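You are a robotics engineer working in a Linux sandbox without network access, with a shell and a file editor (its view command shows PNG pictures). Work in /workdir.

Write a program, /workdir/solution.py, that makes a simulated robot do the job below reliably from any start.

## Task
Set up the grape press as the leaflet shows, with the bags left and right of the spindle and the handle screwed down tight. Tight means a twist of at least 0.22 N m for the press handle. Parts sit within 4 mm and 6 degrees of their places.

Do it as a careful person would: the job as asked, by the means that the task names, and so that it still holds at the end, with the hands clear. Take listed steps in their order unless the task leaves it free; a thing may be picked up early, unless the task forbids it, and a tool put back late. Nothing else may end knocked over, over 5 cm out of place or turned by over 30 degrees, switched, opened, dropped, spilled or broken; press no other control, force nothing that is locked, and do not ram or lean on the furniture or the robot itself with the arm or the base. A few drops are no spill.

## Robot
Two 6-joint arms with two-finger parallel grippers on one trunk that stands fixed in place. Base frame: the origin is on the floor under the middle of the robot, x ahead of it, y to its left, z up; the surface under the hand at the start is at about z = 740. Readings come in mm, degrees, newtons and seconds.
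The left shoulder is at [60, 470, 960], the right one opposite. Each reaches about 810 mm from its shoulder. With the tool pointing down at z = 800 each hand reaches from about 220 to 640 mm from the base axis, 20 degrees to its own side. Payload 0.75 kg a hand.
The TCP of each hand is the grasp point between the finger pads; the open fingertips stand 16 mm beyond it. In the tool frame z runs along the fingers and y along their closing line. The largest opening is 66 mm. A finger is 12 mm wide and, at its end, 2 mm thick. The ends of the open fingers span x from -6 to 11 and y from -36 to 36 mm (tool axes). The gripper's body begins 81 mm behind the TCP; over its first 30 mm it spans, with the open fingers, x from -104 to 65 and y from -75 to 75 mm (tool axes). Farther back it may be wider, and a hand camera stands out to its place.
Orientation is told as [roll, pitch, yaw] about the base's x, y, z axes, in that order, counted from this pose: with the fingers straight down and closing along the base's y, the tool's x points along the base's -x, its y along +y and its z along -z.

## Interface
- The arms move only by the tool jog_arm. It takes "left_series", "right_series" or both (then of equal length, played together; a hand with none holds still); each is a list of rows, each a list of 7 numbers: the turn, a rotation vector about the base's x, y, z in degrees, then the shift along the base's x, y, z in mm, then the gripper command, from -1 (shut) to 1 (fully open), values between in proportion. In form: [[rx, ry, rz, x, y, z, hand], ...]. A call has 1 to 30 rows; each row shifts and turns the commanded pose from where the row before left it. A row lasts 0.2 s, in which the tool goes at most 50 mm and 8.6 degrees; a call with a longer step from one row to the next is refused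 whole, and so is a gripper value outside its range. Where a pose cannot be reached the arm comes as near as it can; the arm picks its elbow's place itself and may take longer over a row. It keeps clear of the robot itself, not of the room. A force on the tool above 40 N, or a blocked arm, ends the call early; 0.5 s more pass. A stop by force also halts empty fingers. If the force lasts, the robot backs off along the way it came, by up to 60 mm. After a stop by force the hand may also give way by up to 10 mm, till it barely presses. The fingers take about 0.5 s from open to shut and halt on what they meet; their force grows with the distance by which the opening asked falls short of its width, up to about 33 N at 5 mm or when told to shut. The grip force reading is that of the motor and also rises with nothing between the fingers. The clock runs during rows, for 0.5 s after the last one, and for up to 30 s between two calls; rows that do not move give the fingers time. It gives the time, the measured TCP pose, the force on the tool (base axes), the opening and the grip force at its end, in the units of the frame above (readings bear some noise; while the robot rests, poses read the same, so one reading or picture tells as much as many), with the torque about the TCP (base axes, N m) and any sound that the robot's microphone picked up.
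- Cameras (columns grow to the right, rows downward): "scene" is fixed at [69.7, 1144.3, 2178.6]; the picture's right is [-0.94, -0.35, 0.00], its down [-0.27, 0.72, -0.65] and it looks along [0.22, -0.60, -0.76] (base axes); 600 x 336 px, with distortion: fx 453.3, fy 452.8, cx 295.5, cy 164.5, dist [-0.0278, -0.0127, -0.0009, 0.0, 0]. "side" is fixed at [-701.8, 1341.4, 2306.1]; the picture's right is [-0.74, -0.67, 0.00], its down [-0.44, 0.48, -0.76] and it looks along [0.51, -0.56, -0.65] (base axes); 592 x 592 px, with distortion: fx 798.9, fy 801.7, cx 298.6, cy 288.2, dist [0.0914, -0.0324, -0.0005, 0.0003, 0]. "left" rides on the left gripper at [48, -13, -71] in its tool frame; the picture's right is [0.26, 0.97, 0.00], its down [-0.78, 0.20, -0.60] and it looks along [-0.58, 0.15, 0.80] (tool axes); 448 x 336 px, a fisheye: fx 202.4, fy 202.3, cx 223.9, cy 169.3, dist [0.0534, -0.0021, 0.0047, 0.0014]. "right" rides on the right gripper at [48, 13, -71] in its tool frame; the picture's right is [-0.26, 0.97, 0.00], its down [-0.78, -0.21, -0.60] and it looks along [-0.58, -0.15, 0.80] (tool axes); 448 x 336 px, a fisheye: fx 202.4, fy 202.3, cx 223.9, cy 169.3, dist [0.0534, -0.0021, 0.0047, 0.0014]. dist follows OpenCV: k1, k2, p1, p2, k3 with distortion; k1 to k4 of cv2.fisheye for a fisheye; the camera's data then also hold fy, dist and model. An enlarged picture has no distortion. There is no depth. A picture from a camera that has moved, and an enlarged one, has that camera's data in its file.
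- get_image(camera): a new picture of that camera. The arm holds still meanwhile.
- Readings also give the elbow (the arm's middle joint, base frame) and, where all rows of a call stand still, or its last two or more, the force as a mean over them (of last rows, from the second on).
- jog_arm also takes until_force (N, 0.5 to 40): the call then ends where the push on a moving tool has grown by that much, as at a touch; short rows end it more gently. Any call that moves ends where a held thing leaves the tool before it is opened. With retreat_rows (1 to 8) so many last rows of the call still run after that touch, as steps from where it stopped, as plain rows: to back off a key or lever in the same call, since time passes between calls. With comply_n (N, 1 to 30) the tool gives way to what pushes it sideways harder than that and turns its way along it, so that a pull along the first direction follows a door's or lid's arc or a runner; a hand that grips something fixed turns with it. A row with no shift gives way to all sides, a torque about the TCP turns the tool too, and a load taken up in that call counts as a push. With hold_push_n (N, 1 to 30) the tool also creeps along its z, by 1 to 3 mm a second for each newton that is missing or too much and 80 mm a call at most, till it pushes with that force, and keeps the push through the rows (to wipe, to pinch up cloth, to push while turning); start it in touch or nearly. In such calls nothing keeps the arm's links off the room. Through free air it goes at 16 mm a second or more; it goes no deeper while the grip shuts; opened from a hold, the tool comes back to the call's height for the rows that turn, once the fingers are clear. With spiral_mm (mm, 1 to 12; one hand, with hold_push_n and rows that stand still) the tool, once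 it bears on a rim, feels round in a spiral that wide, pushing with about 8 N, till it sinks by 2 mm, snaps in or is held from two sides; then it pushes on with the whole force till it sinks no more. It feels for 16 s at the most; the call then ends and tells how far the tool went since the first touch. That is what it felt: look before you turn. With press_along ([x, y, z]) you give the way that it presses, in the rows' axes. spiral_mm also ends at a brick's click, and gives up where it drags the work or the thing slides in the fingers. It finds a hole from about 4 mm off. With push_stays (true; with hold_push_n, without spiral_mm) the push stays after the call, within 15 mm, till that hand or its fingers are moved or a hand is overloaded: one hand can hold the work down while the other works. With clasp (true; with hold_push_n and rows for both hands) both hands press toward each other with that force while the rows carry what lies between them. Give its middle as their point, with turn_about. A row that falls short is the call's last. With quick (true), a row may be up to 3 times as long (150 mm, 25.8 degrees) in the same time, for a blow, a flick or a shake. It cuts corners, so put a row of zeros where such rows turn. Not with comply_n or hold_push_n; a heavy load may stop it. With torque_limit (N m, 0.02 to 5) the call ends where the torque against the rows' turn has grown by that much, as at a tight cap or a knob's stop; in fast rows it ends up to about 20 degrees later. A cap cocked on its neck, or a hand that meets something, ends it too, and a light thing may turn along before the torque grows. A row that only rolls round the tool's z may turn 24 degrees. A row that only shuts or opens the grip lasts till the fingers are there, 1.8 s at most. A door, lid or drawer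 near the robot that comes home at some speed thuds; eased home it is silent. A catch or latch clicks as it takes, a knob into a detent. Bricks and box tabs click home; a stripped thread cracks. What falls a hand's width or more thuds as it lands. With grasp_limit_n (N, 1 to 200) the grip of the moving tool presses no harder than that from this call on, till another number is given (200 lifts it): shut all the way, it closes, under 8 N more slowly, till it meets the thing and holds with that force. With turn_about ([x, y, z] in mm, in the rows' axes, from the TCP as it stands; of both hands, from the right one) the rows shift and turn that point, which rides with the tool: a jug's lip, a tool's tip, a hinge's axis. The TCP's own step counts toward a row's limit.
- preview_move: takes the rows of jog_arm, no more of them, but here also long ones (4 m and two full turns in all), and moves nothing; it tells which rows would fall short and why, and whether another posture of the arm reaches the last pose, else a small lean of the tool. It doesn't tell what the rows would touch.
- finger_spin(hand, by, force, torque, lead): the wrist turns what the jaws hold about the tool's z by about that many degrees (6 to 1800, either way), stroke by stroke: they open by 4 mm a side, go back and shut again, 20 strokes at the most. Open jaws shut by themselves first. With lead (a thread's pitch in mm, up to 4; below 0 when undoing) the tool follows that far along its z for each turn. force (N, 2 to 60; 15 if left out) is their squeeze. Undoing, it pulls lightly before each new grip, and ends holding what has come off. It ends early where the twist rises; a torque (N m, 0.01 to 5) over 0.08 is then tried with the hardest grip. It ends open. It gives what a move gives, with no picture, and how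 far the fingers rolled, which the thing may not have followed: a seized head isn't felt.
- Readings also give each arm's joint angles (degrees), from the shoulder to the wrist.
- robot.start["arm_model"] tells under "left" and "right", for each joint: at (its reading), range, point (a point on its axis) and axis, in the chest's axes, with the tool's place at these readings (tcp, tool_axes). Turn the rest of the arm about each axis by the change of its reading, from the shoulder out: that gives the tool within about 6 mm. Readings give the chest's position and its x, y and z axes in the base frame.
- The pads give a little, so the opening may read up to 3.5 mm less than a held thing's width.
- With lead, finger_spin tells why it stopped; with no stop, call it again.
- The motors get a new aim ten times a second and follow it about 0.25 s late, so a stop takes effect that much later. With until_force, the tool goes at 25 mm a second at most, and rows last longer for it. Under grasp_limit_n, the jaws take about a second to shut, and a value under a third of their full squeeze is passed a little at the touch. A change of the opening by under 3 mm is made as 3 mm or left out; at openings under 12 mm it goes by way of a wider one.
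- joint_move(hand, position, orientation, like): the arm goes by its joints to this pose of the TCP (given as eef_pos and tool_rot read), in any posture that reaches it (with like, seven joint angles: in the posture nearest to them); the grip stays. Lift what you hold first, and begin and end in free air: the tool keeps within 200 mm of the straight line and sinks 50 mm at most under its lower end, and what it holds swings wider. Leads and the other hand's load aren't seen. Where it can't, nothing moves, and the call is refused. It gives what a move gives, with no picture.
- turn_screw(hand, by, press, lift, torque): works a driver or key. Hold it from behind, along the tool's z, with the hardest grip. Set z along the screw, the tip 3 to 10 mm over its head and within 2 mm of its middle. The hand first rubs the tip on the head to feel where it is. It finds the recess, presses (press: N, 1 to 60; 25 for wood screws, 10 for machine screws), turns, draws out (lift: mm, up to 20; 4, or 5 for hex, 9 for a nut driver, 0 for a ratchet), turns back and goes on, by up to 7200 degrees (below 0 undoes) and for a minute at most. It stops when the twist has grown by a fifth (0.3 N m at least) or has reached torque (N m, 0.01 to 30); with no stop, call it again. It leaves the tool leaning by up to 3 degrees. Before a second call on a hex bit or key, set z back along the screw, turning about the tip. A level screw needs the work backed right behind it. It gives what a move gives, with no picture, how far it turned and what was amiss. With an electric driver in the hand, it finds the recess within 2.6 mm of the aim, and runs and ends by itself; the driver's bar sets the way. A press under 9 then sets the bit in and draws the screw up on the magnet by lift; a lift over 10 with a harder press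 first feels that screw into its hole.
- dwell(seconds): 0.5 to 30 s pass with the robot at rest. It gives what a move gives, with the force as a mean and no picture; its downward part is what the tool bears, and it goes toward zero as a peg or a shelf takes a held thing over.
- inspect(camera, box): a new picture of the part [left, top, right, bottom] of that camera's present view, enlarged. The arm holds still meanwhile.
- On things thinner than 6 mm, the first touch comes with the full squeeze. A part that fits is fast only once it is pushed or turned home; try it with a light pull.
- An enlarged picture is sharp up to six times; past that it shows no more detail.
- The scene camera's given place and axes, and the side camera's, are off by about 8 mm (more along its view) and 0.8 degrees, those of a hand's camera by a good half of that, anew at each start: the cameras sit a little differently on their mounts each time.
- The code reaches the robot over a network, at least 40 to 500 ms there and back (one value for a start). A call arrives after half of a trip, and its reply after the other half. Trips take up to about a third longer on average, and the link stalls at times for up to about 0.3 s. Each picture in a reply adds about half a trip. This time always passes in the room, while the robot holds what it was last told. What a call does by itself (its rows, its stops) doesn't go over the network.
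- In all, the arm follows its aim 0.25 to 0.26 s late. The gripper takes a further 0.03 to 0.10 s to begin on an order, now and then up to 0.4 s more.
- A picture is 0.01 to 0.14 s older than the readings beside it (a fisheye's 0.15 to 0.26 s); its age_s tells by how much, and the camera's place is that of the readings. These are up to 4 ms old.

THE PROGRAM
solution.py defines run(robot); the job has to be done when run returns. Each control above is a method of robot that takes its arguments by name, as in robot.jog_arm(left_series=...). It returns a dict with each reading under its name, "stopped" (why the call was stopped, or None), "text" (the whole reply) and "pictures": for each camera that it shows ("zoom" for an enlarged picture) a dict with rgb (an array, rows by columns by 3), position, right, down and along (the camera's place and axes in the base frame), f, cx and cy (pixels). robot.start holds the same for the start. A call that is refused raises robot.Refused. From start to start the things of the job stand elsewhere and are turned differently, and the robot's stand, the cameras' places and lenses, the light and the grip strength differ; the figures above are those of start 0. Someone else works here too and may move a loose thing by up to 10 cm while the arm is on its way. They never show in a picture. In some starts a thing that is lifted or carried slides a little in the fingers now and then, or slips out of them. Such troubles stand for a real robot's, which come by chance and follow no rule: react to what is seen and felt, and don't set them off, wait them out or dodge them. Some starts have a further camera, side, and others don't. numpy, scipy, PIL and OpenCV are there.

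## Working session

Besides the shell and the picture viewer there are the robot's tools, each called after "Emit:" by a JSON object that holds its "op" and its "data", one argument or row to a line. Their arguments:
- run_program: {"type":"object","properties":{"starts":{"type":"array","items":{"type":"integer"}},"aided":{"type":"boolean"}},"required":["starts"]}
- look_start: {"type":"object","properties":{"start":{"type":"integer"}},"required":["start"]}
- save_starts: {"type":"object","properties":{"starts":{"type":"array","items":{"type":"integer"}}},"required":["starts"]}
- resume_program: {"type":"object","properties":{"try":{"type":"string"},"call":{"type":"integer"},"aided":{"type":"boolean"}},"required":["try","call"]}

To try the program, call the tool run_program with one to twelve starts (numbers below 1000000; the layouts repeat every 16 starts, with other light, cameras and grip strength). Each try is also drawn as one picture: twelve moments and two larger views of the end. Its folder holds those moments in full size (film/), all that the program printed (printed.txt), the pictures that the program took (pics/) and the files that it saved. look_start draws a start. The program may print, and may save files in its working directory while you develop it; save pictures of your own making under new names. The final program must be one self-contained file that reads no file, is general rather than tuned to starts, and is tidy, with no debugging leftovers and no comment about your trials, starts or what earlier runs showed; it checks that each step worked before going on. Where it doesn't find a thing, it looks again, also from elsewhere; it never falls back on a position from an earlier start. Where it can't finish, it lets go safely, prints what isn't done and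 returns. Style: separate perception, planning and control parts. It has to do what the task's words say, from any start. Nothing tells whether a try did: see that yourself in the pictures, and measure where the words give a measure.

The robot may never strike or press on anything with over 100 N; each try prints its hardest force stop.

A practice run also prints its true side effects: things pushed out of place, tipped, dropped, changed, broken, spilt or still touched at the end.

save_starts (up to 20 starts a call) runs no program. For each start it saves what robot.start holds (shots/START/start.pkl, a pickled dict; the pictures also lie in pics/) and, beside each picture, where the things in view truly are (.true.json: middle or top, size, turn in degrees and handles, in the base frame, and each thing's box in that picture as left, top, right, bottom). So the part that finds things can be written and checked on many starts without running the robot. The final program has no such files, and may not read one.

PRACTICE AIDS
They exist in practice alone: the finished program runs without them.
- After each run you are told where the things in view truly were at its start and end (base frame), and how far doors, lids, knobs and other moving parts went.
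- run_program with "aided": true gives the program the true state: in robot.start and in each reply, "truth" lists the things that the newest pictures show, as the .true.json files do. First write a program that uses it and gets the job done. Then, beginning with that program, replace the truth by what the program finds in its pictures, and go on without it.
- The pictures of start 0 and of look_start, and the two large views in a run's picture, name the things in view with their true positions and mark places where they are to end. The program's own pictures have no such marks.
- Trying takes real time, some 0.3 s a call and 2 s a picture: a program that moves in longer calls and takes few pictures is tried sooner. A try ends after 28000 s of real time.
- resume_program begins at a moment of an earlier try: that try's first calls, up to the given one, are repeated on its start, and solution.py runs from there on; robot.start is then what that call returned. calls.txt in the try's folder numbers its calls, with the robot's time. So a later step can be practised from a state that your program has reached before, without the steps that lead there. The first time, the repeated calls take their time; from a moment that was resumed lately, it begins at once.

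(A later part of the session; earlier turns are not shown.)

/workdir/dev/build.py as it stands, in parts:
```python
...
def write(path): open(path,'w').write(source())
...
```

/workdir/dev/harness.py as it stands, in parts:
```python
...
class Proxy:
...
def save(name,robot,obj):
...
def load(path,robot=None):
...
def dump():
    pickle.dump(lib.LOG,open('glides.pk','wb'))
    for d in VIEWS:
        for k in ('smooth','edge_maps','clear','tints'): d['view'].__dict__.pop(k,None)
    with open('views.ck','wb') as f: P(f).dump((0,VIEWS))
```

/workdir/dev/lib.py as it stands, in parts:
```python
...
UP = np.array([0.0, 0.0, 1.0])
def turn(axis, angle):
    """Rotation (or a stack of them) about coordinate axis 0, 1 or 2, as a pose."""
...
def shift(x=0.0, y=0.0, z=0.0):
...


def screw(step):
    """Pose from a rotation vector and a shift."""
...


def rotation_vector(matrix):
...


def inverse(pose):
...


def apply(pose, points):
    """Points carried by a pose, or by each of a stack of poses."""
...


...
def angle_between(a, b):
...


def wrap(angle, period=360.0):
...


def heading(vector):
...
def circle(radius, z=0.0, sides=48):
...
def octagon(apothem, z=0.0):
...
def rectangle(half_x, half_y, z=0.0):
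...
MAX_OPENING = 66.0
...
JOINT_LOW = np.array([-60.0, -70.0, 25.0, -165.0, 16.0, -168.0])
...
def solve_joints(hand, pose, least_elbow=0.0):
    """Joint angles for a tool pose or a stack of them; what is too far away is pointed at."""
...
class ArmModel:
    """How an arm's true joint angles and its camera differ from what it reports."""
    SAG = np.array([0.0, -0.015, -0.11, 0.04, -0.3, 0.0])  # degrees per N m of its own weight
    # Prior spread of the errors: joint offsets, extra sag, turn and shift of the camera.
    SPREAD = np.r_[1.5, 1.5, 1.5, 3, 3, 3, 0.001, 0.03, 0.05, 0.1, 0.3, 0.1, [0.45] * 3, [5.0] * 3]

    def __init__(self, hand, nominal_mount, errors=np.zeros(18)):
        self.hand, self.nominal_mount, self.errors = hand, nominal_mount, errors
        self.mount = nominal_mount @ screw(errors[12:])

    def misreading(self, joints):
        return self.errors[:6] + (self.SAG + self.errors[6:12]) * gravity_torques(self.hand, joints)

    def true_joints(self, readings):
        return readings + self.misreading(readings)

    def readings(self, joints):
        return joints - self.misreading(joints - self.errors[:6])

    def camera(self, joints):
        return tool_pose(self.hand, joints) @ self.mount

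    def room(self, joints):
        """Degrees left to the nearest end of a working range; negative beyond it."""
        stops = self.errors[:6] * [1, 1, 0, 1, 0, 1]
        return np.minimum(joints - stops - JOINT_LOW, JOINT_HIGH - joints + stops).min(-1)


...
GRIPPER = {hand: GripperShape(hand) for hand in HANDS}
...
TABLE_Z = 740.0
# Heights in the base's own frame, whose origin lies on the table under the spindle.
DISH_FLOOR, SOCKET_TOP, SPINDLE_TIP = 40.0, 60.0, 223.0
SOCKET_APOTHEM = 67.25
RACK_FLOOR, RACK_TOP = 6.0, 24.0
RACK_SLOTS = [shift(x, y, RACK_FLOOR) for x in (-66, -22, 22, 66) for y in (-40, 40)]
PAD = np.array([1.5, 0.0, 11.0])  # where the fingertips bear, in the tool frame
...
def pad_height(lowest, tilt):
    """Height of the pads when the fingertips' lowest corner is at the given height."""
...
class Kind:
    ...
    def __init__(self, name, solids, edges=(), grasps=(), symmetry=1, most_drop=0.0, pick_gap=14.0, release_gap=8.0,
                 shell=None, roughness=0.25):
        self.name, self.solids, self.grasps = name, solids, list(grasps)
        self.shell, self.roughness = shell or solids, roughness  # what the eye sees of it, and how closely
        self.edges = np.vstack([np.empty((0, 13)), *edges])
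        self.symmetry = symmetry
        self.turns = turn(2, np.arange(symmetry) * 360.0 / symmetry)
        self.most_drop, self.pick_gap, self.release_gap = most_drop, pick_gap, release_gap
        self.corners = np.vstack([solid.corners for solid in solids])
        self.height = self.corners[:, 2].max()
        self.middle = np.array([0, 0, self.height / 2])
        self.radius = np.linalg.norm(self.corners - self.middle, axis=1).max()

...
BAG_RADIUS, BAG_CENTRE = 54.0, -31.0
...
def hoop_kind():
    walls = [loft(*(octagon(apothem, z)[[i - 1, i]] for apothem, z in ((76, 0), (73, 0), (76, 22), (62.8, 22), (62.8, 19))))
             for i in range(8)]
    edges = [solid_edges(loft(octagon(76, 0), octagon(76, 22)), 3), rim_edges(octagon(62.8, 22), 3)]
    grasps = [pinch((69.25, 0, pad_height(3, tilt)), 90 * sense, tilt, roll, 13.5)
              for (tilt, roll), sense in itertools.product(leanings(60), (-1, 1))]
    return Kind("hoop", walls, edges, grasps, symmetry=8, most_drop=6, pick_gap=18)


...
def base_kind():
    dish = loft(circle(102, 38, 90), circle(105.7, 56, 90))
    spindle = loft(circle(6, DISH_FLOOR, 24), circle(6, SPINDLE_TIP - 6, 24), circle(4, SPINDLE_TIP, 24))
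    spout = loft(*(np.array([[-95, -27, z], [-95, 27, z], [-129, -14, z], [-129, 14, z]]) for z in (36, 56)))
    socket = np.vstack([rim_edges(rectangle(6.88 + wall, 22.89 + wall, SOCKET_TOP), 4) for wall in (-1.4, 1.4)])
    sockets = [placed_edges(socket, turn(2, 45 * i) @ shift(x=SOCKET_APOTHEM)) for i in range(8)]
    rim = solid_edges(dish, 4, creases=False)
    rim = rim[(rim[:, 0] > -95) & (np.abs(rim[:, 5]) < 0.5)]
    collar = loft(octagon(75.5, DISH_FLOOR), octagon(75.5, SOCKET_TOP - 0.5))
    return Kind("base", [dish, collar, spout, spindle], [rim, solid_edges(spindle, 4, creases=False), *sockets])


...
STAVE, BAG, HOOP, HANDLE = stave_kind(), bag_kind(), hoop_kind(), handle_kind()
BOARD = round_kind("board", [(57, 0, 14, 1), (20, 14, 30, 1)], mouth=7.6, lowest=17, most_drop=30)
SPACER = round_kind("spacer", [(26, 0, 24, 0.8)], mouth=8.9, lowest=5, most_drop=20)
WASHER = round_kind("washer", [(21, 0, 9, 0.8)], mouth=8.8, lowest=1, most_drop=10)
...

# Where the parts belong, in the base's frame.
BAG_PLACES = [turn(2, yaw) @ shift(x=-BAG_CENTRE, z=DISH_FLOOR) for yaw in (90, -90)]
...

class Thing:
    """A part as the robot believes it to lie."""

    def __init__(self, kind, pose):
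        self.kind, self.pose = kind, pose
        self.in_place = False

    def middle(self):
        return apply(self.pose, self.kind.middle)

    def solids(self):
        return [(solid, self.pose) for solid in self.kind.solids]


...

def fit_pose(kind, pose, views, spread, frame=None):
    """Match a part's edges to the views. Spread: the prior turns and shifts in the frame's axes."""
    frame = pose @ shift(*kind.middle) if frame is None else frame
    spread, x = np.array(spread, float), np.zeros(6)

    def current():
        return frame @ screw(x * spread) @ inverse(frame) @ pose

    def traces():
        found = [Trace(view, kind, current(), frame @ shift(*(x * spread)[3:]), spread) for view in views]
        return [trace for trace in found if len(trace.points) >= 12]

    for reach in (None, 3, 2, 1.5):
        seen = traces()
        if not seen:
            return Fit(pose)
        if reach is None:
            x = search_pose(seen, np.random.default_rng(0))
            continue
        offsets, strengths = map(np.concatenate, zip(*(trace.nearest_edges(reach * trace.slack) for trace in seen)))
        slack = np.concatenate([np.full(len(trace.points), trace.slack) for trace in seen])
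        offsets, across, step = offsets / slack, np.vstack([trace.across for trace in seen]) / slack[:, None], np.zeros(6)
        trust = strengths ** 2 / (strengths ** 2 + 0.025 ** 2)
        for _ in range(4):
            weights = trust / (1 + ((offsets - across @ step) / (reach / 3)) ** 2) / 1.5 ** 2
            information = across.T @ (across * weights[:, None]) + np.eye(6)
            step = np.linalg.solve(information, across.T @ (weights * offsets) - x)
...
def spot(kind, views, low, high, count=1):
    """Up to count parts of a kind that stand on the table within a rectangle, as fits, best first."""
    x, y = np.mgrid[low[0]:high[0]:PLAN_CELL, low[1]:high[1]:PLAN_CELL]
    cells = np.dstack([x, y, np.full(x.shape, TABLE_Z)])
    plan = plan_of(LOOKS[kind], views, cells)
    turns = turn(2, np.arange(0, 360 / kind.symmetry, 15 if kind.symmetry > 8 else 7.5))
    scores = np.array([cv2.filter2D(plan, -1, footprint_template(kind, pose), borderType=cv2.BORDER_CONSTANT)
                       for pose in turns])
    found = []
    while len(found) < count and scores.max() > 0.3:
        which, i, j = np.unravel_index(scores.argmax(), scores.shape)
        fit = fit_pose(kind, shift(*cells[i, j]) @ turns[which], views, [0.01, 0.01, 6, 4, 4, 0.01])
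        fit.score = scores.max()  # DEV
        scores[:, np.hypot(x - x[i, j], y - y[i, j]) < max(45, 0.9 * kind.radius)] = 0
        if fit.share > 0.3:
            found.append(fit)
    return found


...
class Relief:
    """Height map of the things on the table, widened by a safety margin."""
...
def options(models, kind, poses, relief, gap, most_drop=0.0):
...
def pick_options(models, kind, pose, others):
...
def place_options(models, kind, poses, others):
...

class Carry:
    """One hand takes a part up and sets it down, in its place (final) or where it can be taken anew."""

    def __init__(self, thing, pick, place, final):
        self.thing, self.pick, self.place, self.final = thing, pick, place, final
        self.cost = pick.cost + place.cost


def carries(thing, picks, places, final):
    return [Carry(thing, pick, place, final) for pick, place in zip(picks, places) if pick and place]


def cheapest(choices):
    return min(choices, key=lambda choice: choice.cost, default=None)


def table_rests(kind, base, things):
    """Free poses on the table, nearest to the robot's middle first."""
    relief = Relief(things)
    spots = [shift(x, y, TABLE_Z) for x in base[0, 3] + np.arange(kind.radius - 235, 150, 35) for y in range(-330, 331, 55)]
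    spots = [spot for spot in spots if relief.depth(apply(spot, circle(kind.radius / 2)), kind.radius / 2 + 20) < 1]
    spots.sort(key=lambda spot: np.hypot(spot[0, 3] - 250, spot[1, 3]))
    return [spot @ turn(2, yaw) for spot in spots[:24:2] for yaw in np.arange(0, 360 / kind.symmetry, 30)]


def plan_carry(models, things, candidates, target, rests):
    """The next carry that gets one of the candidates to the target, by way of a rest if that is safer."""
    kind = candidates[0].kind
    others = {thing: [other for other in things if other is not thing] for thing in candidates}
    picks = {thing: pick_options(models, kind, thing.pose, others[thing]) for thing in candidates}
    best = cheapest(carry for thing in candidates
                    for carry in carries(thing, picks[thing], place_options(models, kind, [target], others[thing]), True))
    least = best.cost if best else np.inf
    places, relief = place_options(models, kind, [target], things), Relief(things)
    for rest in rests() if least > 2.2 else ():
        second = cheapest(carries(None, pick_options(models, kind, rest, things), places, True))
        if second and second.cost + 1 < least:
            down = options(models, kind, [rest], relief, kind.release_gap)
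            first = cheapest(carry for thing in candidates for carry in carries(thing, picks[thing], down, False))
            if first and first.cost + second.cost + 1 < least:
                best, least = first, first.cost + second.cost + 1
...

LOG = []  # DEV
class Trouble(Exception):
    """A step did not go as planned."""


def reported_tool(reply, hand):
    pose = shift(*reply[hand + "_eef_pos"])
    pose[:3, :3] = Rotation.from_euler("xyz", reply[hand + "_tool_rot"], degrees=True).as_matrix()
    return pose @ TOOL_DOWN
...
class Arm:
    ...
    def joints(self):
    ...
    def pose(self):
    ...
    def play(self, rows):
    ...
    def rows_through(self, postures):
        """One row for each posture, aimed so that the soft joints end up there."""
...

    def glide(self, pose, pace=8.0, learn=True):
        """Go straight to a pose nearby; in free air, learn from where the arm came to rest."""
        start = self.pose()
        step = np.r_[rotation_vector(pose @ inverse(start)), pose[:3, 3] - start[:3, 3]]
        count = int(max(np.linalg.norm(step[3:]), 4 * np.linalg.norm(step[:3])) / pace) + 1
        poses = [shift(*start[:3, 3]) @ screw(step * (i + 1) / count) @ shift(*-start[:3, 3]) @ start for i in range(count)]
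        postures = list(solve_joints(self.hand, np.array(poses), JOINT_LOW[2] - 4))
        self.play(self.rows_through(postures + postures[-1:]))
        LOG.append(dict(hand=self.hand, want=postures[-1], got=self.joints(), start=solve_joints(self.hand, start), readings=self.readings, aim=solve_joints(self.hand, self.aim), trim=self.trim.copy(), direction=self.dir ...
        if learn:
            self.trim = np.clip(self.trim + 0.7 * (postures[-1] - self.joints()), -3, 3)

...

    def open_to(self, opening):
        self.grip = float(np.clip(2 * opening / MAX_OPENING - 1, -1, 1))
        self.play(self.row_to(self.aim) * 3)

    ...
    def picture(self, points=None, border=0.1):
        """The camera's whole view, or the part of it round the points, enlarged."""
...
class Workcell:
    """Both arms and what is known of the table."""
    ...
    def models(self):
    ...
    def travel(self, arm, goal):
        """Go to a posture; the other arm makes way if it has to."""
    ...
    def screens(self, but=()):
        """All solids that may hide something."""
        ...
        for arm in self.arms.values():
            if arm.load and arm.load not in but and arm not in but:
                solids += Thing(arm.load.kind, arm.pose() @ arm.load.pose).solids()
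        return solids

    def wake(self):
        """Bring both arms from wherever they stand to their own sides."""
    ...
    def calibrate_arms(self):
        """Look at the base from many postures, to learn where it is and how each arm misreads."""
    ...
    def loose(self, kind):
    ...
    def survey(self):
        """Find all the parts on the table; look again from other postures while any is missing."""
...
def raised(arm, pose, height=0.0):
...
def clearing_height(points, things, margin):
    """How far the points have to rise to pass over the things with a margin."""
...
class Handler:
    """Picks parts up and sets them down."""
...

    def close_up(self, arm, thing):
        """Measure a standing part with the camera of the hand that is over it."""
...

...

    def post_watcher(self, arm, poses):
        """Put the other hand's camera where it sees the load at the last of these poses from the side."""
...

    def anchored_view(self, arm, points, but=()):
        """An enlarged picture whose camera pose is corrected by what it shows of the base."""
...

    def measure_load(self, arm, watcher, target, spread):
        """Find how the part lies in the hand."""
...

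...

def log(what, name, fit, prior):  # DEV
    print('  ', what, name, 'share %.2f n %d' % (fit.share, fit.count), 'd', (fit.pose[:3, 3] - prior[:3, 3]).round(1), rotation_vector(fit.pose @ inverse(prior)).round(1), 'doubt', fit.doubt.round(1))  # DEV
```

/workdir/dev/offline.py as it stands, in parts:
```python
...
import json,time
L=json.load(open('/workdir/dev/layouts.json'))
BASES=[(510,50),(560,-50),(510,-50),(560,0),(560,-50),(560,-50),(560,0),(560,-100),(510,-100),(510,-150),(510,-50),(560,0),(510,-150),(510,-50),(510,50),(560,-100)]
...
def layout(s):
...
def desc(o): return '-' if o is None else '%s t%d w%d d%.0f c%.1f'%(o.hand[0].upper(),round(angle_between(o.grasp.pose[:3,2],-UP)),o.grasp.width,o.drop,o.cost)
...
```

```bash
cd /workdir; ls runs/018_start9/pics | wc -l
python3 - <<'EOF'
import re
def sub(path,a,b,n=1):
    s=open(path).read(); assert s.count(a)>=1,(path,a); open(path,'w').write(s.replace(a,b) if n==0 else s.replace(a,b,n))
p='/workdir/src/30_parts.py'
sub(p,'SOCKET_APOTHEM = 67.25','SOCKET_APOTHEM = 66.7')
sub(p,'DISH_FLOOR, SOCKET_TOP, SPINDLE_TIP = 40.0, 60.0, 223.0','DISH_FLOOR, SOCKET_TOP, SPINDLE_TIP = 40.0, 60.0, 221.7')
sub(p,'circle(102, 38, 90), circle(105.7, 56, 90)','circle(101.2, 38, 90), circle(104.85, 56, 90)')
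sub(p,'rectangle(6.88 + wall, 22.89 + wall, SOCKET_TOP)','rectangle(6.83 + wall, 22.7 + wall, SOCKET_TOP)')
sub(p,'octagon(75.5, DISH_FLOOR), octagon(75.5, SOCKET_TOP - 0.5)','octagon(75, DISH_FLOOR), octagon(75, SOCKET_TOP - 0.5)')
sub('/workdir/src/20_robot_model.py','[0.0, -0.015, -0.11, 0.04, -0.3, 0.0]','[0.0, 0.005, -0.07, -0.03, 0.03, 0.0]')
s=open(p).read()
i=s.index('# Where the parts belong'); j=s.index('class Thing:')
s=s[:i]+'''
class Place:
    """A pose at which to set a part down; from mouth above it on, a socket or the spindle guides it."""

    def __init__(self, kind, pose, mouth=0.0):
        self.kind, self.pose, self.mouth = kind, pose, mouth

    def miss(self, pose):
        """Distance and angle by which a pose of the part is off this place."""
        relative = inverse(self.pose) @ pose
        yaw = 0.0 if self.kind.round else wrap(heading(relative[:3, 0]), 360 / self.kind.symmetry)
        return (np.linalg.norm(apply(relative, self.kind.middle) - self.kind.middle),
                np.hypot(yaw, angle_between(relative[:3, 2], UP)))


def leaflet_places(base):
    """The places of the parts under the handle, in the leaflet's order; the far staves come first."""
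    places = [Place(BAG, base @ turn(2, yaw) @ shift(x=-BAG_CENTRE, z=DISH_FLOOR)) for yaw in (90, -90)]
    places += [Place(STAVE, base @ turn(2, yaw) @ shift(x=SOCKET_APOTHEM, z=DISH_FLOOR), SOCKET_TOP - DISH_FLOOR)
               for yaw in (0, -45, 45, -90, 90, -135, 135, 180)]
    places.append(Place(HOOP, base @ shift(z=DISH_FLOOR + STAVE.height - HOOP_DEPTH), HOOP_DEPTH))
    level = DISH_FLOOR + BAG.height
    for kind in (BOARD, SPACER, SPACER, WASHER):
        places.append(Place(kind, base @ shift(z=level), SPINDLE_TIP - level))
        level += kind.height
    return places


'''+s[j:]
s=s.replace('RACK_FLOOR, RACK_TOP = 6.0, 24.0','HOOP_DEPTH = 19.0  # how far the staves reach into the hoop\nRACK_FLOOR, RACK_TOP = 6.0, 24.0')
s=s.replace('        self.symmetry = symmetry\n','        self.symmetry, self.round = symmetry, symmetry > 8\n')
s=s.replace('pad_height(3, tilt)), 90 * sense, tilt, roll, 13.5)','pad_height(8, tilt)), 90 * sense, tilt, roll, 13.5)')
open(p,'w').write(s)
sub('/workdir/src/45_detection.py','15 if kind.symmetry > 8 else 7.5','15 if kind.round else 7.5')

p='/workdir/src/40_perception.py'
sub(p,'def fit_pose(kind, pose, views, spread, frame=None):','def fit_pose(kind, pose, views, spread, frame=None, seed=0):')
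sub(p,'np.random.default_rng(0))\n            continue','np.random.default_rng(seed))\n            continue')
open(p,'a').write('''

def best_fit(kind, pose, views, spread, frame=None, widenings=(1, 2, 4)):
    """Fit with ever wider priors until most of the edges are found."""
    fits = []
    for seed, widening in enumerate(widenings):
        fits.append(fit_pose(kind, pose, views, widening * np.array(spread), frame, seed))
        if fits[-1].share > 0.78:
            break
    return max(fits, key=lambda fit: fit.share - 0.03 * fits.index(fit))
''')

p='/workdir/src/50_planning.py'
s=open(p).read(); s=s[:s.index('class Carry:')]+'''class Carry:
    """One hand takes a thing up with one option and sets it down at a place with another."""

    def __init__(self, thing, place, pick, drop_off):
        self.thing, self.place, self.pick, self.drop_off = thing, place, pick, drop_off
        self.cost = pick.cost + drop_off.cost


def carries(thing, place, picks, drop_offs):
    return [Carry(thing, place, pick, drop_off) for pick, drop_off in zip(picks, drop_offs) if pick and drop_off]


def cheapest(choices):
    return min(choices, key=lambda choice: choice.cost, default=None)


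def table_rests(kind, base, things, count=14):
    """Free places on the table, well spread, those near the robot's middle first."""
    relief = Relief(things)
    spots = [shift(x, y, TABLE_Z) for x in base[0, 3] + np.arange(kind.radius - 235, 150, 20) for y in range(-420, 421, 20)]
    spots = [spot for spot in spots if relief.depth(apply(spot, circle(kind.radius / 2)), kind.radius / 2 + 12) < 1]
    spots.sort(key=lambda spot: np.hypot(spot[0, 3] - 250, spot[1, 3]))
    chosen = []
    for spot in spots:
        if len(chosen) < count and all(np.linalg.norm(spot - other) > 55 for other in chosen):
            chosen.append(spot)
    return [Place(kind, spot @ turn(2, yaw)) for spot in chosen for yaw in np.arange(0, 360 / kind.symmetry, 30)]


def plan_carry(models, things, candidates, place, rests):
    """The next carry that gets one of the candidates to the place, by way of a rest if that is safer."""
    kind = place.kind
    others = {thing: [other for other in things if other is not thing] for thing in candidates}
    picks = {thing: pick_options(models, kind, thing.pose, others[thing]) for thing in candidates}
    best = cheapest(carry for thing in candidates
                    for carry in carries(thing, place, picks[thing], place_options(models, kind, [place.pose], others[thing])))
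    least = best.cost if best else np.inf
    drop_offs, relief = place_options(models, kind, [place.pose], things), Relief(things)
    for rest in rests() if least > 2.2 else ():
        second = cheapest(carries(None, place, pick_options(models, kind, rest.pose, things), drop_offs))
        if second and second.cost + 1 < least:
            down = options(models, kind, [rest.pose], relief, kind.release_gap)
            first = cheapest(carry for thing in candidates for carry in carries(thing, rest, picks[thing], down))
            if first and first.cost + second.cost + 1 < least:
                best, least = first, first.cost + second.cost + 1
    return best


class MouthSearch:
    """Where a mouth is likely to be, given the spots at which a part has landed on its rim."""

    def __init__(self):
        self.spots = np.dstack(np.mgrid[-4:4.1:0.25, -4:4.1:0.25])
        radius = np.linalg.norm(self.spots, axis=-1)
        self.belief = np.exp(-0.5 * (radius / 0.7) ** 2) + 0.04 * np.exp(-0.5 * (radius / 2) ** 2)

    def missed_at(self, spot):
        self.belief *= 1 - 0.75 / (1 + (np.abs(self.spots - spot).max(-1) / 0.9) ** 4)

    def best_spot(self):
        return self.spots.reshape(-1, 2)[cv2.GaussianBlur(self.belief, (0, 0), 3).argmax()]
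'''
open(p,'w').write(s)

p='/workdir/src/60_control.py'
s=open(p).read()
i=s.index('    def glide('); j=s.index('    def open_to(')
s=s[:i]+'''    def glide(self, pose, pace=8.0):
        """Go straight to a pose nearby. Returns the joints' shortfall."""
        start = self.pose()
        step = np.r_[rotation_vector(pose @ inverse(start)), pose[:3, 3] - start[:3, 3]]
        count = int(max(np.linalg.norm(step[3:]), 4 * np.linalg.norm(step[:3])) / pace) + 1
        poses = [shift(*start[:3, 3]) @ screw(step * (i + 1) / count) @ shift(*-start[:3, 3]) @ start for i in range(count)]
        postures = list(solve_joints(self.hand, np.array(poses), JOINT_LOW[2] - 4))
        self.play(self.rows_through(postures + postures[-1:]))
        return postures[-1] - self.joints()

    def miss(self, pose, point):
        """How far a point of the tool frame is from where the pose would put it."""
        return apply(self.pose(), point) - apply(pose, point)

    def settle(self, pose, point, tolerance, rise_tolerance=3.0, tries=4):
        """Glide and trim until a point of the tool frame is within the tolerances, sideways and in height."""
        for _ in range(tries):
            shortfall, miss = self.glide(pose), self.miss(pose, point)
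            if miss[2] > 9:
                raise Blocked(f"the {self.hand} hand is held up by something")
            self.trim = np.clip(self.trim + (0.7 if np.linalg.norm(miss) > 2.5 else 0.4) * shortfall, -3, 3)
            if np.hypot(*miss[:2]) < tolerance and abs(miss[2]) < rise_tolerance:
                break

    def rise(self, height):
        self.glide(shift(z=height) @ self.pose())

'''+s[j:]
s=s.replace('LOG = []  # DEV\n','')
s=s.replace('''    """A step did not go as planned."""
''','''    """A step did not go as planned."""


class Blocked(Trouble):
    """A hand does not get down to where it was sent."""
''')
open(p,'w').write(s)

p='/workdir/src/75_handling.py'
s=open(p).read()
head=s[:s.index('    def close_up(')]
watch=s[s.index('    def post_watcher('):s.index('    def measure_load(')]
s=head+'''    def close_up(self, arm, thing, spread):
        """Measure a standing part with the camera of the hand that is over it. Returns the correction."""
        view = arm.picture(apply(thing.pose, thing.kind.corners), border=0.2)
        view.screens = self.cell.screens(but=[thing])
        fit = best_fit(thing.kind, thing.pose, [view], spread, widenings=(1, 2))
        log('close', thing.kind.name, fit, thing.pose)  # DEV
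        if fit.share < 0.45:
            raise Trouble(f"the {thing.kind.name} is not where it was")
        correction, thing.pose = np.linalg.norm(fit.pose[:3, 3] - thing.pose[:3, 3]), fit.pose
        return correction

    def pick(self, thing, option):
        cell, arm, grasp = self.cell, self.cell.arms[option.hand], option.grasp
        thing.pose, opening = option.part_pose, min(grasp.width + thing.kind.pick_gap, MAX_OPENING)

        def tool(height):
            return shift(z=height) @ thing.pose @ grasp.pose

        arm.open_to(opening)
        hover = clearing_height(apply(tool(0), GRIPPER[arm.hand].points(opening)), cell.things, 12)
        cell.travel(arm, raised(arm, tool(hover + 15)))
        self.close_up(arm, thing, [0.4, 0.4, 3, 4, 4, 1.5])
        arm.settle(tool(hover - 6), PAD, 2.0)
        if self.close_up(arm, thing, [0.4, 0.4, 2, 2, 2, 1]) > 2:
            arm.settle(tool(hover - 6), PAD, 2.0)
        arm.settle(tool(6), PAD, 1.2)
        arm.settle(tool(0), PAD, 1.2, 1.5, tries=3)
        print('   at grasp', arm.miss(tool(0), PAD).round(1))  # DEV
        arm.open_to(0)
        print('   shut', arm.opening, arm.squeeze, 'for', round(grasp.width, 1), arm.miss(tool(0), PAD).round(1))  # DEV
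        if not grasp.width - 7 < arm.opening < grasp.width + 4:
            raise Trouble(f"the fingers did not shut on the {thing.kind.name}")
        held = inverse(arm.pose()) @ thing.pose
        held[1, 3] = inverse(grasp.pose)[1, 3]
        arm.load = Thing(thing.kind, held)
        cell.things.remove(thing)
        arm.rise(30)

'''+watch+'''    def measure_load(self, arm, watcher, near, spread):
        """Find how the part lies in the hand, in pictures that also show the pose it is near."""
        kind = arm.load.kind
        points = np.vstack([apply(pose, kind.corners) for pose in (arm.load_pose(), near)])
        views = [self.anchored_view(eye, points) for eye in (arm, watcher) if eye]
        fit = best_fit(kind, arm.load_pose(), views, spread, arm.pose() @ shift(*PAD))
        log('held', kind.name, fit, arm.load_pose())  # DEV
        if fit.share > 0.45:
            arm.load.pose = inverse(arm.pose()) @ fit.pose

    def enter(self, arm, watcher, place, target):
        """Peck lightly at a mouth until the part has sunk into it."""
        search = MouthSearch()
        for peck in range(45):
            if peck % 3 == 0:
                self.measure_load(arm, watcher, shift(z=place.mouth - 10) @ target, [0.7, 1.2, 0.7, 1, 1, 1])
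            aim = shift(*search.best_spot()) @ target
            arm.hold_load_at(shift(z=place.mouth + 4) @ aim, 0.7, 2.0, tries=3)
            trail = [(arm.load_pose()[:3, 3] - target[:3, 3] - [0, 0, place.mouth]).round(1)]  # DEV
            for depth in (1, 4, 7):
                arm.glide(shift(z=place.mouth - depth) @ aim @ inverse(arm.load.pose))
                foot = arm.load_pose()[:3, 3] - target[:3, 3]
                trail.append((foot - [0, 0, place.mouth]).round(1))  # DEV
                if foot[2] < place.mouth - 3.5:
                    print('   peck IN ', search.best_spot(), *trail)  # DEV
                    return aim
                if depth == 4:
                    landing = foot[:2]
            print('   peck out', search.best_spot(), *trail)  # DEV
            search.missed_at(landing)
            arm.glide(shift(z=place.mouth + 7) @ aim @ inverse(arm.load.pose))
        raise Trouble(f"the {place.kind.name} does not go in")

    def lower(self, arm, target, height, tolerance):
        """Take the load straight down to a height over a pose, in short steps."""
        start = arm.load_pose()[2, 3] - target[2, 3]
        for level in np.linspace(start, height, int(max(start - height, 0) / 22) + 2)[1:]:
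            arm.hold_load_at(shift(z=level) @ target, tolerance, 4.0, tries=2)
            print('   down', round(level), (arm.load_pose()[:3, 3] - target[:3, 3]).round(1))  # DEV

    def bring(self, arm, place, option):
        """Take the load to its place and down into it. Returns the hand that watches."""
        cell, kind, target = self.cell, place.kind, option.part_pose
        points = np.vstack([apply(target, kind.points), apply(option.tool(), GRIPPER[arm.hand].points(arm.opening))])
        hover = max(clearing_height(points, cell.things, 10), place.mouth + 10)
        watcher = self.post_watcher(arm, [shift(z=height) @ target for height in (0, hover + 15, place.mouth + 10)])
        cell.travel(arm, raised(arm, target @ inverse(arm.load.pose), hover + 15))
        self.measure_load(arm, watcher, shift(z=hover - 20) @ target, [2, 4, 2, 3, 2, 3])
        arm.hold_load_at(shift(z=hover) @ target, 1.5)
        self.lower(arm, target, place.mouth + 7, 1.5)
        if place.mouth:
            target = self.enter(arm, watcher, place, target)
            self.lower(arm, target, option.drop + 1, 3.0)
        else:
            self.measure_load(arm, watcher, target, [0.7, 1.2, 0.7, 1, 1, 1])
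            arm.hold_load_at(shift(z=option.drop + 2) @ target, 0.9, 1.6, tries=8)
        print('   let go at', (arm.load_pose()[:3, 3] - target[:3, 3]).round(1))  # DEV
        return watcher

    def let_go(self, arm, watcher, expected):
        """Open the hand, draw it up, and measure where the part has come to lie."""
        cell, thing = self.cell, Thing(arm.load.kind, expected)
        arm.open_to(arm.opening + 2 + thing.kind.release_gap)
        arm.load = None
        cell.things.append(thing)
        fingers = apply(arm.pose(), GRIPPER[arm.hand].points(arm.opening))
        height = clearing_height(fingers, [thing], 10)
        arm.glide(shift(z=height) @ arm.pose(), pace=5)
        views = [self.anchored_view(eye, apply(expected, thing.kind.corners), but=[thing]) for eye in (arm, watcher) if eye]
        fit = best_fit(thing.kind, expected, views, [0.7, 0.7, 1.5, 1.5, 1.5, 1.5])
        log('placed', thing.kind.name, fit, expected)  # DEV
        if fit.share < 0.4:
            raise Trouble(f"the {thing.kind.name} is not where it was put")
        thing.pose = fit.pose
        return thing

    def carry(self, carry):
        arm = self.cell.arms[carry.pick.hand]
        self.pick(carry.thing, carry.pick)
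        watcher = self.bring(arm, carry.place, carry.drop_off)
        return self.let_go(arm, watcher, carry.drop_off.part_pose)


'''+s[s.index('def log('):]
open(p,'w').write(s)
sub('/workdir/src/60_control.py','''    def solids(self):
        return arm_solids''','''    def load_pose(self):
        return self.pose() @ self.load.pose

    def solids(self):
        return arm_solids''')
sub('/workdir/src/60_control.py','''    def rise(self, height):''','''    def hold_load_at(self, pose, tolerance, rise_tolerance=3.0, tries=4):
        self.settle(pose @ inverse(self.load.pose), self.load.pose[:3, 3], tolerance, rise_tolerance, tries)

    def rise(self, height):''')
sub('/workdir/src/70_workcell.py','arm.pose() @ arm.load.pose','arm.load_pose()')
sub('/workdir/dev/harness.py',"    pickle.dump(lib.LOG,open('glides.pk','wb'))\n","")
EOF
cat > dev/exp.py <<'EOF'
from lib import *
import harness as H, traceback, time
def truth(robot,word):
    print('   TRUTH',[(t['name'],t['centre'],t['yaw'],t.get('tilt')) for t in robot.truth or [] if word in t['name']])
def install(c,places,i):
    h=Handler(c); place=places[i]; kind=place.kind
    def rests():
        if kind is STAVE: return [p for p in places[i+1:] if p.kind is STAVE]
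        return table_rests(kind,c.base,c.things)
    for _ in range(3):
        cr=plan_carry(c.models,c.things,c.loose(kind),place,rests)
        print(i,kind.name,'call',c.arms['left'].robot.n,cr.pick.hand,'tilt',round(angle_between(cr.pick.grasp.pose[:3,2],-UP)),'w',round(cr.pick.grasp.width),'drop',round(cr.drop_off.drop),'cost %.1f'%cr.cost,cr.place is place)
        t=h.carry(cr); print('   MISS',np.round(cr.place.miss(t.pose),1))
        if cr.place is place:
            t.in_place=True; t.pose=cr.drop_off.part_pose if kind is STAVE else t.pose; break
EOF
cat > dev/plan_all.py <<'EOF'
import sys; sys.path.insert(0,'/workdir/dev')
from vis import *; import harness as H
from offline import *
c=H.load('011_start0/cal'); M=c.models
for s in [int(a) for a in sys.argv[1:]] or range(16):
    base,th=layout(s); out=[]; t0=time.time()
    places=leaflet_places(base)+[Place(HANDLE,base@shift(z=SPINDLE_TIP-5))]
    for i,place in enumerate(places):
        o=''; kind=place.kind
        rests=lambda:[p for p in places[i+1:] if p.kind is STAVE] if kind is STAVE else table_rests(kind,base,th)
        for _ in range(3):
            cand=[t for t in th if t.kind is kind and not t.in_place]
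            cr=plan_carry(M,th,cand,place,rests)
            if not cr: o+='NONE'; t=cand[0]; break
            t=cr.thing; o+=f'{desc(cr.drop_off)}/{cr.cost:.1f}'.replace(' ','')
            if cr.place is place: break
            o+='>'; t.pose=cr.drop_off.part_pose
        t.pose=place.pose; t.in_place=True
        if 'NONE' in o or '>' in o or cr.cost>3: out.append(str(i)+kind.name[:2]+':'+o)
    print(s,BASES[s],round(time.time()-t0),' | '.join(out),flush=True)
EOF
python3 dev/build.py; (timeout 550 python3 dev/plan_all.py 0 1 2 3 4 5 6 7 > /tmp/p1.txt 2>&1 &  timeout 550 python3 dev/plan_all.py 8 9 10 11 12 13 14 15 > /tmp/p2.txt 2>&1; wait); cat /tmp/p1.txt /tmp/p2.txt
```

```text
0
0 (510, 50) 23 0ba:Rt30w45d0c0.7/1.2>Lt30w44d0c0.7/1.4 | 1ba:Rt50w42d11c2.4/3.8 | 3st:Lt0w10d0c0.0/0.0>Rt40w10d0c0.4/0.8
1 (560, -50) 24 1ba:Rt5w45d0c0.3/0.6>Rt20w42d0c1.3/2.1 | 2st:Rt75w42d10c2.5/3.7 | 3st:Lt45w10d0c0.6/1.0>Rt30w10d0c0.3/0.6 | 5st:Lt45w10d0c0.6/1.1>Rt20w10d0c0.2/0.5
2 (510, -50) 21 2st:Lt30w10d0c0.4/0.7>Rt50w10d0c0.8/1.3 | 3st:Lt30w10d0c0.4/0.7>Rt20w10d0c0.2/0.4
3 (560, 0) 21 0ba:Rt55w42d0c2.1/3.8 | 2st:Lt75w42d15c4.0/5.1 | 3st:Lt30w10d0c0.4/0.7>Rt40w10d0c0.4/0.8 | 5st:Lt30w10d0c0.4/0.7>Rt35w10d0c0.4/0.7
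4 (560, -50) 8 2st:Rt75w42d10c2.5/3.8 | 3st:Lt50w10d0c0.5/1.2>Rt30w10d0c0.3/0.6 | 5st:Lt50w10d0c0.5/1.2>Rt20w10d0c0.2/0.5
5 (560, -50) 8 2st:Rt75w42d10c2.5/4.7 | 3st:Lt45w10d0c0.6/1.2>Rt30w10d0c0.3/0.6 | 5st:Lt40w10d0c0.7/1.2>Rt20w10d0c0.2/0.5
6 (560, 0) 21 0ba:Rt55w42d0c2.1/3.3 | 2st:Lt75w42d15c4.0/5.2 | 3st:Lt30w10d0c0.4/0.7>Rt40w10d0c0.4/0.8 | 5st:Lt30w10d0c0.4/0.7>Rt35w10d0c0.4/0.7
7 (560, -100) 29 2st:Rt75w42d10c2.3/3.7 | 3st:Lt40w42d0c0.7/1.4>Rt25w10d0c0.3/0.5 | 5st:Lt40w42d0c0.7/1.4>Rt20w10d0c0.2/0.4 | 9st:Lt55w10d15c2.8/3.4 | 12sp:Lt25w52d0c0.2/0.6>Rt20w52d0c0.2/0.4 | 13sp:Lt35w52d0c0.4/1.0>Rt20w52d0c0.3/0.5
8 (510, -100) 10 3st:Lt45w10d0c0.5/1.0>Rt10w10d0c0.2/0.3 | 5st:Lt45w10d0c0.5/1.0>Rt0w10d0c0.0/0.0 | 8st:Lt45w10d0c0.5/1.0>Rt10w10d0c0.1/0.2
9 (510, -150) 10 12sp:Lt0w52d0c0.1/0.1>Rt5w52d0c0.1/0.1 | 13sp:Lt15w52d0c0.1/0.4>Rt5w52d0c0.1/0.1 | 14wa:Lt20w42d0c0.2/0.5>Rt5w42d0c0.1/0.1
10 (510, -50) 30 1ba:Rt25w45d0c0.5/1.0>Rt20w42d0c1.2/2.0 | 3st:Lt30w10d0c0.4/0.7>Rt20w10d0c0.2/0.4 | 5st:Lt30w10d0c0.4/0.7>Rt10w10d0c0.1/0.2 | 15ha:Rt0w34d0c0.0/0.0>Rt30w34d0c0.4/0.7
11 (560, 0) 25 0ba:Rt60w42d0c2.0/3.2 | 2st:Lt75w42d15c4.0/5.1 | 3st:Lt30w10d0c0.4/0.7>Rt40w10d0c0.4/0.8 | 5st:Lt30w10d0c0.4/0.7>Rt35w10d0c0.4/0.7
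12 (510, -150) 10 7st:Rt30w42d0c0.6/1.2>Rt0w10d0c0.0/0.0 | 9st:Rt50w42d11c2.0/3.2 | 12sp:Lt10w52d0c0.1/0.2>Rt0w52d0c0.1/0.1 | 13sp:Lt20w52d0c0.2/0.5>Rt5w52d0c0.1/0.1 | 14wa:Lt30w42d0c0.3/0.8>Rt5w42d0c0.1/0.1
13 (510, -50) 7 5st:Lt30w10d0c0.4/0.7>Rt10w10d0c0.1/0.2
14 (510, 50) 22 1ba:NONE | 3st:Lt0w10d0c0.0/0.0>Rt40w10d0c0.4/0.8
15 (560, -100) 37 1ba:Rt30w42d3c1.5/3.1 | 2st:Lt60w10d0c1.1/1.7>Rt65w10d0c1.9/2.6 | 3st:Lt40w42d0c0.7/1.4>Rt25w10d0c0.3/0.5 | 5st:Lt40w42d0c0.7/1.4>Rt20w10d0c0.2/0.4 | 9st:Lt55w10d15c2.8/3.4 | 14wa:Lt55w42d0c1.5/3.1ls: cannot access 'runs/018_start9/pics': No such file or directory
```

```bash
cd /workdir; cat > solution.py <<'EOF'
import sys,time
sys.path.insert(0, '/workdir/dev')
from exp import *
def run(robot):
    robot=H.Proxy(robot); t0=time.time()
    try:
        c=Workcell(robot); c.wake(); c.calibrate_arms(); c.survey(); del c.sightings
        print('base',c.base[:3,3].round(1),heading(c.base[:3,0]).round(2)); [print(h,m.errors.round(2)) for h,m in c.models.items()]
        H.save('survey',robot,c)
        places=leaflet_places(c.base)
        for i in range(10):
            install(c,places,i); H.save(f'done{i}',robot,c)
    except Exception: traceback.print_exc(file=sys.stdout)
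    finally: H.dump()
EOF
```

```text
(no output)
```

Emit:
{"op": "run_program", "data": {
  "starts": [9],
  "aided": true
}}

```text
start 9: the program ran to its end; ended at 386 s after 228 calls; force stops 0; side effects: none; picture: runs/019_start9/film.png
truly, at the start (base frame, mm): oak stave middle [338.0, 201.0, 803.0], turned -91.0 degrees; oak stave middle [337.0, 157.0, 803.0], turned -91.0 degrees; oak stave middle [335.0, 113.0, 803.0], turned -91.0 degrees; oak stave middle [334.0, 69.0, 803.0], turned -91.0 degrees; oak stave middle [418.0, 199.0, 803.0], turned -91.0 degrees; oak stave middle [417.0, 155.0, 803.0], turned -91.0 degrees; oak stave middle [415.0, 111.0, 803.0], turned -91.0 degrees; oak stave middle [414.0, 67.0, 803.0], turned -91.0 degrees; iron hoop middle [612.0, -571.0, 751.0], turned -156.0 degrees; grape bag middle [433.0, -377.0, 775.0], turned 127.0 degrees; grape bag middle [545.0, -377.0, 775.0], turned -16.0 degrees; pressing board middle [406.0, -519.0, 755.0], turned -78.0 degrees; spacer block middle [625.0, 249.0, 752.0], turned 61.0 degrees; spacer block middle [400.0, 281.0, 752.0], turned -90.0 degrees; thrust washer middle [559.0, 107.0, 744.0], turned -54.0 degrees; press handle middle [311.0, -102.0, 753.0], turned 99.0 degrees
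truly, at the end (base frame, mm): oak stave middle [338.0, 201.0, 803.0], turned -91.0 degrees; oak stave middle [337.0, 157.0, 803.0], turned -91.0 degrees; oak stave middle [335.0, 113.0, 803.0], turned -91.0 degrees; oak stave middle [334.0, 69.0, 803.0], turned -91.0 degrees; oak stave middle [418.0, 199.0, 803.0], turned -91.0 degrees; oak stave middle [417.0, 155.0, 803.0], turned -91.0 degrees; oak stave middle [415.0, 111.0, 803.0], turned -91.0 degrees; oak stave middle [414.0, 67.0, 803.0], turned -91.0 degrees; iron hoop middle [612.0, -571.0, 751.0], turned -156.0 degrees; grape bag middle [510.0, -181.0, 815.0], turned -89.0 degrees; grape bag middle [511.0, -120.0, 815.0], turned 90.0 degrees; pressing board middle [406.0, -519.0, 755.0], turned -78.0 degrees; spacer block middle [625.0, 249.0, 752.0], turned 61.0 degrees; spacer block middle [400.0, 281.0, 752.0], turned -90.0 degrees; thrust washer middle [559.0, 107.0, 744.0], turned -54.0 degrees; press handle middle [311.0, -102.0, 753.0], turned 99.0 degrees
 ] doubt [0.3 0.3 0.3 0.1 0.1 0.1]
   MISS [1.7 0.3]
checkpoint done0 call 180 time 304.9
1 bag call 180 right tilt 25 w 44 drop 4 cost 2.0 True
   close bag share 0.88 n 137 d [ 0.1 -1.2 -2.2] [-0.  -0.  -0.5] doubt [0.4 0.4 0.3 0.1 0.3 0.5]
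   close bag share 0.79 n 125 d [-1.1 -0.9 -0. ] [ 0.2  0.1 -0.1] doubt [0.4 0.4 0.3 0.2 0.3 0.4]
   at grasp [-0.4 -0.9 -0.4]
   shut 45.1 32.7 for 44.2 [-0.4 -0.8 -0.5]
   anchor right share 0.00 n 0 d [0. 0. 0.] [0. 0. 0.] doubt [inf inf inf inf inf inf]
   anchor left share 0.53 n 8 d [-0.2 -1.   0.1] [ 0.1 -0.   0. ] doubt [0.1 0.1 0.1 1.  0.4 0.5]
   held bag share 0.68 n 308 d [-0.6 -3.7  1.2] [-4.  -0.6 -0.3] doubt [0.3 0.3 0.2 0.2 0.1 0.1]
   down 170 [ -0.2  -0.3 172.5]
   down 150 [  0.3  -1.1 151.7]
   down 130 [  1.3  -1.1 128.2]
   down 109 [  1.   -1.  110.2]
   down 89 [ 0.8 -1.2 89.5]
   down 68 [ 0.5 -1.1 68.9]
   down 48 [-0.3 -1.  48.2]
   down 27 [ 0.4 -1.1 27.8]
   down 7 [-0.1 -1.   5.5]
   anchor right share 0.93 n 138 d [ 0.6 -0.2 -0.6] [-0.   0.1 -0. ] doubt [0.1 0.1 0.1 0.1 0.2 0.3]
   anchor left share 0.91 n 204 d [-0.1 -1.3 -0.8] [-0.  -0.1  0. ] doubt [0.1 0.1 0.1 0.5 0.2 0.2]
   held bag share 0.88 n 264 d [-1.2  0.7  1.1] [0.3 1.3 0.5] doubt [0.4 0.2 0.3 0.2 0.1 0.2]
   let go at [ 0.  -0.6  5. ]
   anchor right share 0.87 n 303 d [ 0.6 -0.5 -0.3] [-0.   0.1 -0.1] doubt [0.1 0.1 0.1 0.1 0.1 0.1]
   anchor left share 0.65 n 214 d [-0.1 -1.6 -1.2] [-0.  -0.1  0. ] doubt [0.1 0.1 0.1 0.5 0.2 0.2]
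   placed bag share 0.87 n 292 d [-0.3 -0.   0.3] [-0.2  0.7  1.6] doubt [0.2 0.4 0.2 0.1 0.2 0.1]
   MISS [0.4 1.7]
checkpoint done1 call 222 time 370.4
2 stave call 222 right tilt 30 w 10 drop 0 cost 0.7 True
   close stave share 0.96 n 187 d [ 1.7  3.  -1. ] [-0.1  0.1 -0.1] doubt [0.1 0.1 0.1 0.1 0.1 0.3]
Traceback (most recent call last):
  File "solution.py", line 12, in run
    install(c,places,i); H.save(f'done{i}',robot,c)
    ~~~~~~~^^^^^^^^^^^^
  File "/workdir/dev/exp.py", line 13, in install
    t=h.carry(cr); print('   MISS',np.round(cr.place.miss(t.pose),1))
  File "/workdir/dev/lib.py", line 1604, in carry
    self.pick(carry.thing, carry.pick)
    ~~~~~~~~~^^^^^^^^^^^^^^^^^^^^^^^^^
  File "/workdir/dev/lib.py", line 1468, in pick
    arm.settle(tool(hover - 6), PAD, 2.0)
    ~~~~~~~~~~^^^^^^^^^^^^^^^^^^^^^^^^^^^
  File "/workdir/dev/lib.py", line 1251, in settle
    raise Blocked(f"the {self.hand} hand is held up by something")
lib.Blocked: the right hand is held up by something
```

```bash
cd /workdir; grep -v -e anchor -e '   down' -e 'at grasp' runs/019_start9/printed.txt | cut -c1-150 | sed 's/doubt.*//'
```

```text
base [ 507.5 -153.4  740. ] -0.17
left [-1.33 -0.64  0.23  5.09  0.06 -0.55  0.    0.01  0.02  0.15  0.09  0.02  0.26 -0.25 -0.17 -0.78  3.98 -4.65]
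right [-0.59 -0.02  0.16  0.45  1.48 -2.    0.    0.    0.02  0.05  0.01 -0.03 -0.03 -0.08 -0.11 -0.86 -1.92  5.32]
checkpoint survey call 139 time 239.4
0 bag call 139 right tilt 30 w 43 drop 0 cost 1.8 True
   close bag share 0.75 n 191 d [ 1.7 -2.8 -1. ] [ 0.1 -0.1 -0.3] 
   close bag share 0.73 n 183 d [ 0.  -0.2 -0. ] [ 0.  -0.1  0. ] 
   shut 44.0 33.2 for 42.5 [ 0.1 -0.5 -0.4]
   held bag share 0.58 n 274 d [ 0.9  0.7 -0.9] [ 1.4  0.4 -0.4] 
   held bag share 0.80 n 310 d [-1.7 -1.   2.4] [ 0.   0.3 -0.4] 
   let go at [-0.1  0.3  3.2]
   placed bag share 0.76 n 317 d [ 1.  -0.9  1.2] [-0.3 -0.1 -0. ] 
   MISS [1.7 0.3]
checkpoint done0 call 180 time 304.9
1 bag call 180 right tilt 25 w 44 drop 4 cost 2.0 True
   close bag share 0.88 n 137 d [ 0.1 -1.2 -2.2] [-0.  -0.  -0.5] 
   close bag share 0.79 n 125 d [-1.1 -0.9 -0. ] [ 0.2  0.1 -0.1] 
   shut 45.1 32.7 for 44.2 [-0.4 -0.8 -0.5]
   held bag share 0.68 n 308 d [-0.6 -3.7  1.2] [-4.  -0.6 -0.3] 
   held bag share 0.88 n 264 d [-1.2  0.7  1.1] [0.3 1.3 0.5] 
   let go at [ 0.  -0.6  5. ]
   placed bag share 0.87 n 292 d [-0.3 -0.   0.3] [-0.2  0.7  1.6] 
   MISS [0.4 1.7]
checkpoint done1 call 222 time 370.4
2 stave call 222 right tilt 30 w 10 drop 0 cost 0.7 True
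   close stave share 0.96 n 187 d [ 1.7  3.  -1. ] [-0.1  0.1 -0.1] 
Traceback (most recent call last):
  File "solution.py", line 12, in run
    install(c,places,i); H.save(f'done{i}',robot,c)
    ~~~~~~~^^^^^^^^^^^^
  File "/workdir/dev/exp.py", line 13, in install
    t=h.carry(cr); print('   MISS',np.round(cr.place.miss(t.pose),1))
  File "/workdir/dev/lib.py", line 1604, in carry
    self.pick(carry.thing, carry.pick)
    ~~~~~~~~~^^^^^^^^^^^^^^^^^^^^^^^^^
  File "/workdir/dev/lib.py", line 1468, in pick
    arm.settle(tool(hover - 6), PAD, 2.0)
    ~~~~~~~~~~^^^^^^^^^^^^^^^^^^^^^^^^^^^
  File "/workdir/dev/lib.py", line 1251, in settle
    raise Blocked(f"the {self.hand} hand is held up by something")
lib.Blocked: the right hand is held up by something
```

```bash
cd /workdir; ls -l --time-style=full-iso runs/019_start9 | cut -c30-; ls runs/019_start9/pics | wc -l; ls -l --time-style=full-iso runs/019_start9/pics | cut -c30- | sed -n '2p;20p;60p;100p;140p;$p'; tail -8 runs/019_start9/calls.txt; uptime
```

```text
4312 1970-01-01 00:00:00.000000000 +0000 calls.txt
8177 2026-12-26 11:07:50.272801496 +0000 done0.ck
8203 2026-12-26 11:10:23.756876938 +0000 done1.ck
4096 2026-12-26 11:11:31.518129258 +0000 film
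6830 1970-01-01 00:00:00.000000000 +0000 film.png
4096 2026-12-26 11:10:46.075094667 +0000 pics
4284 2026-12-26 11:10:48.506127686 +0000 printed.txt
 593 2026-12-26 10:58:47.943822421 +0000 solution.py
8104 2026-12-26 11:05:39.922118535 +0000 survey.ck
8193 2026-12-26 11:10:48.526127686 +0000 views.ck
130
72 1970-01-01 00:00:00.000000000 +0000 000_left.json
95 1970-01-01 00:00:00.000000000 +0000 025_zoom.json
97 1970-01-01 00:00:00.000000000 +0000 097_zoom.json
00 1970-01-01 00:00:00.000000000 +0000 175_zoom.json
34 1970-01-01 00:00:00.000000000 +0000 262_zoom.png
221 370.4 s dwell
222 370.6 s inspect
223 373.0 s jog_arm
224 379.7 s jog_arm
225 383.0 s jog_arm
226 384.1 s dwell
227 384.2 s inspect
228 385.6 s jog_arm
 11:11:49 up  2:38,  0 users,  load average: 0.03, 0.06, 0.12
```

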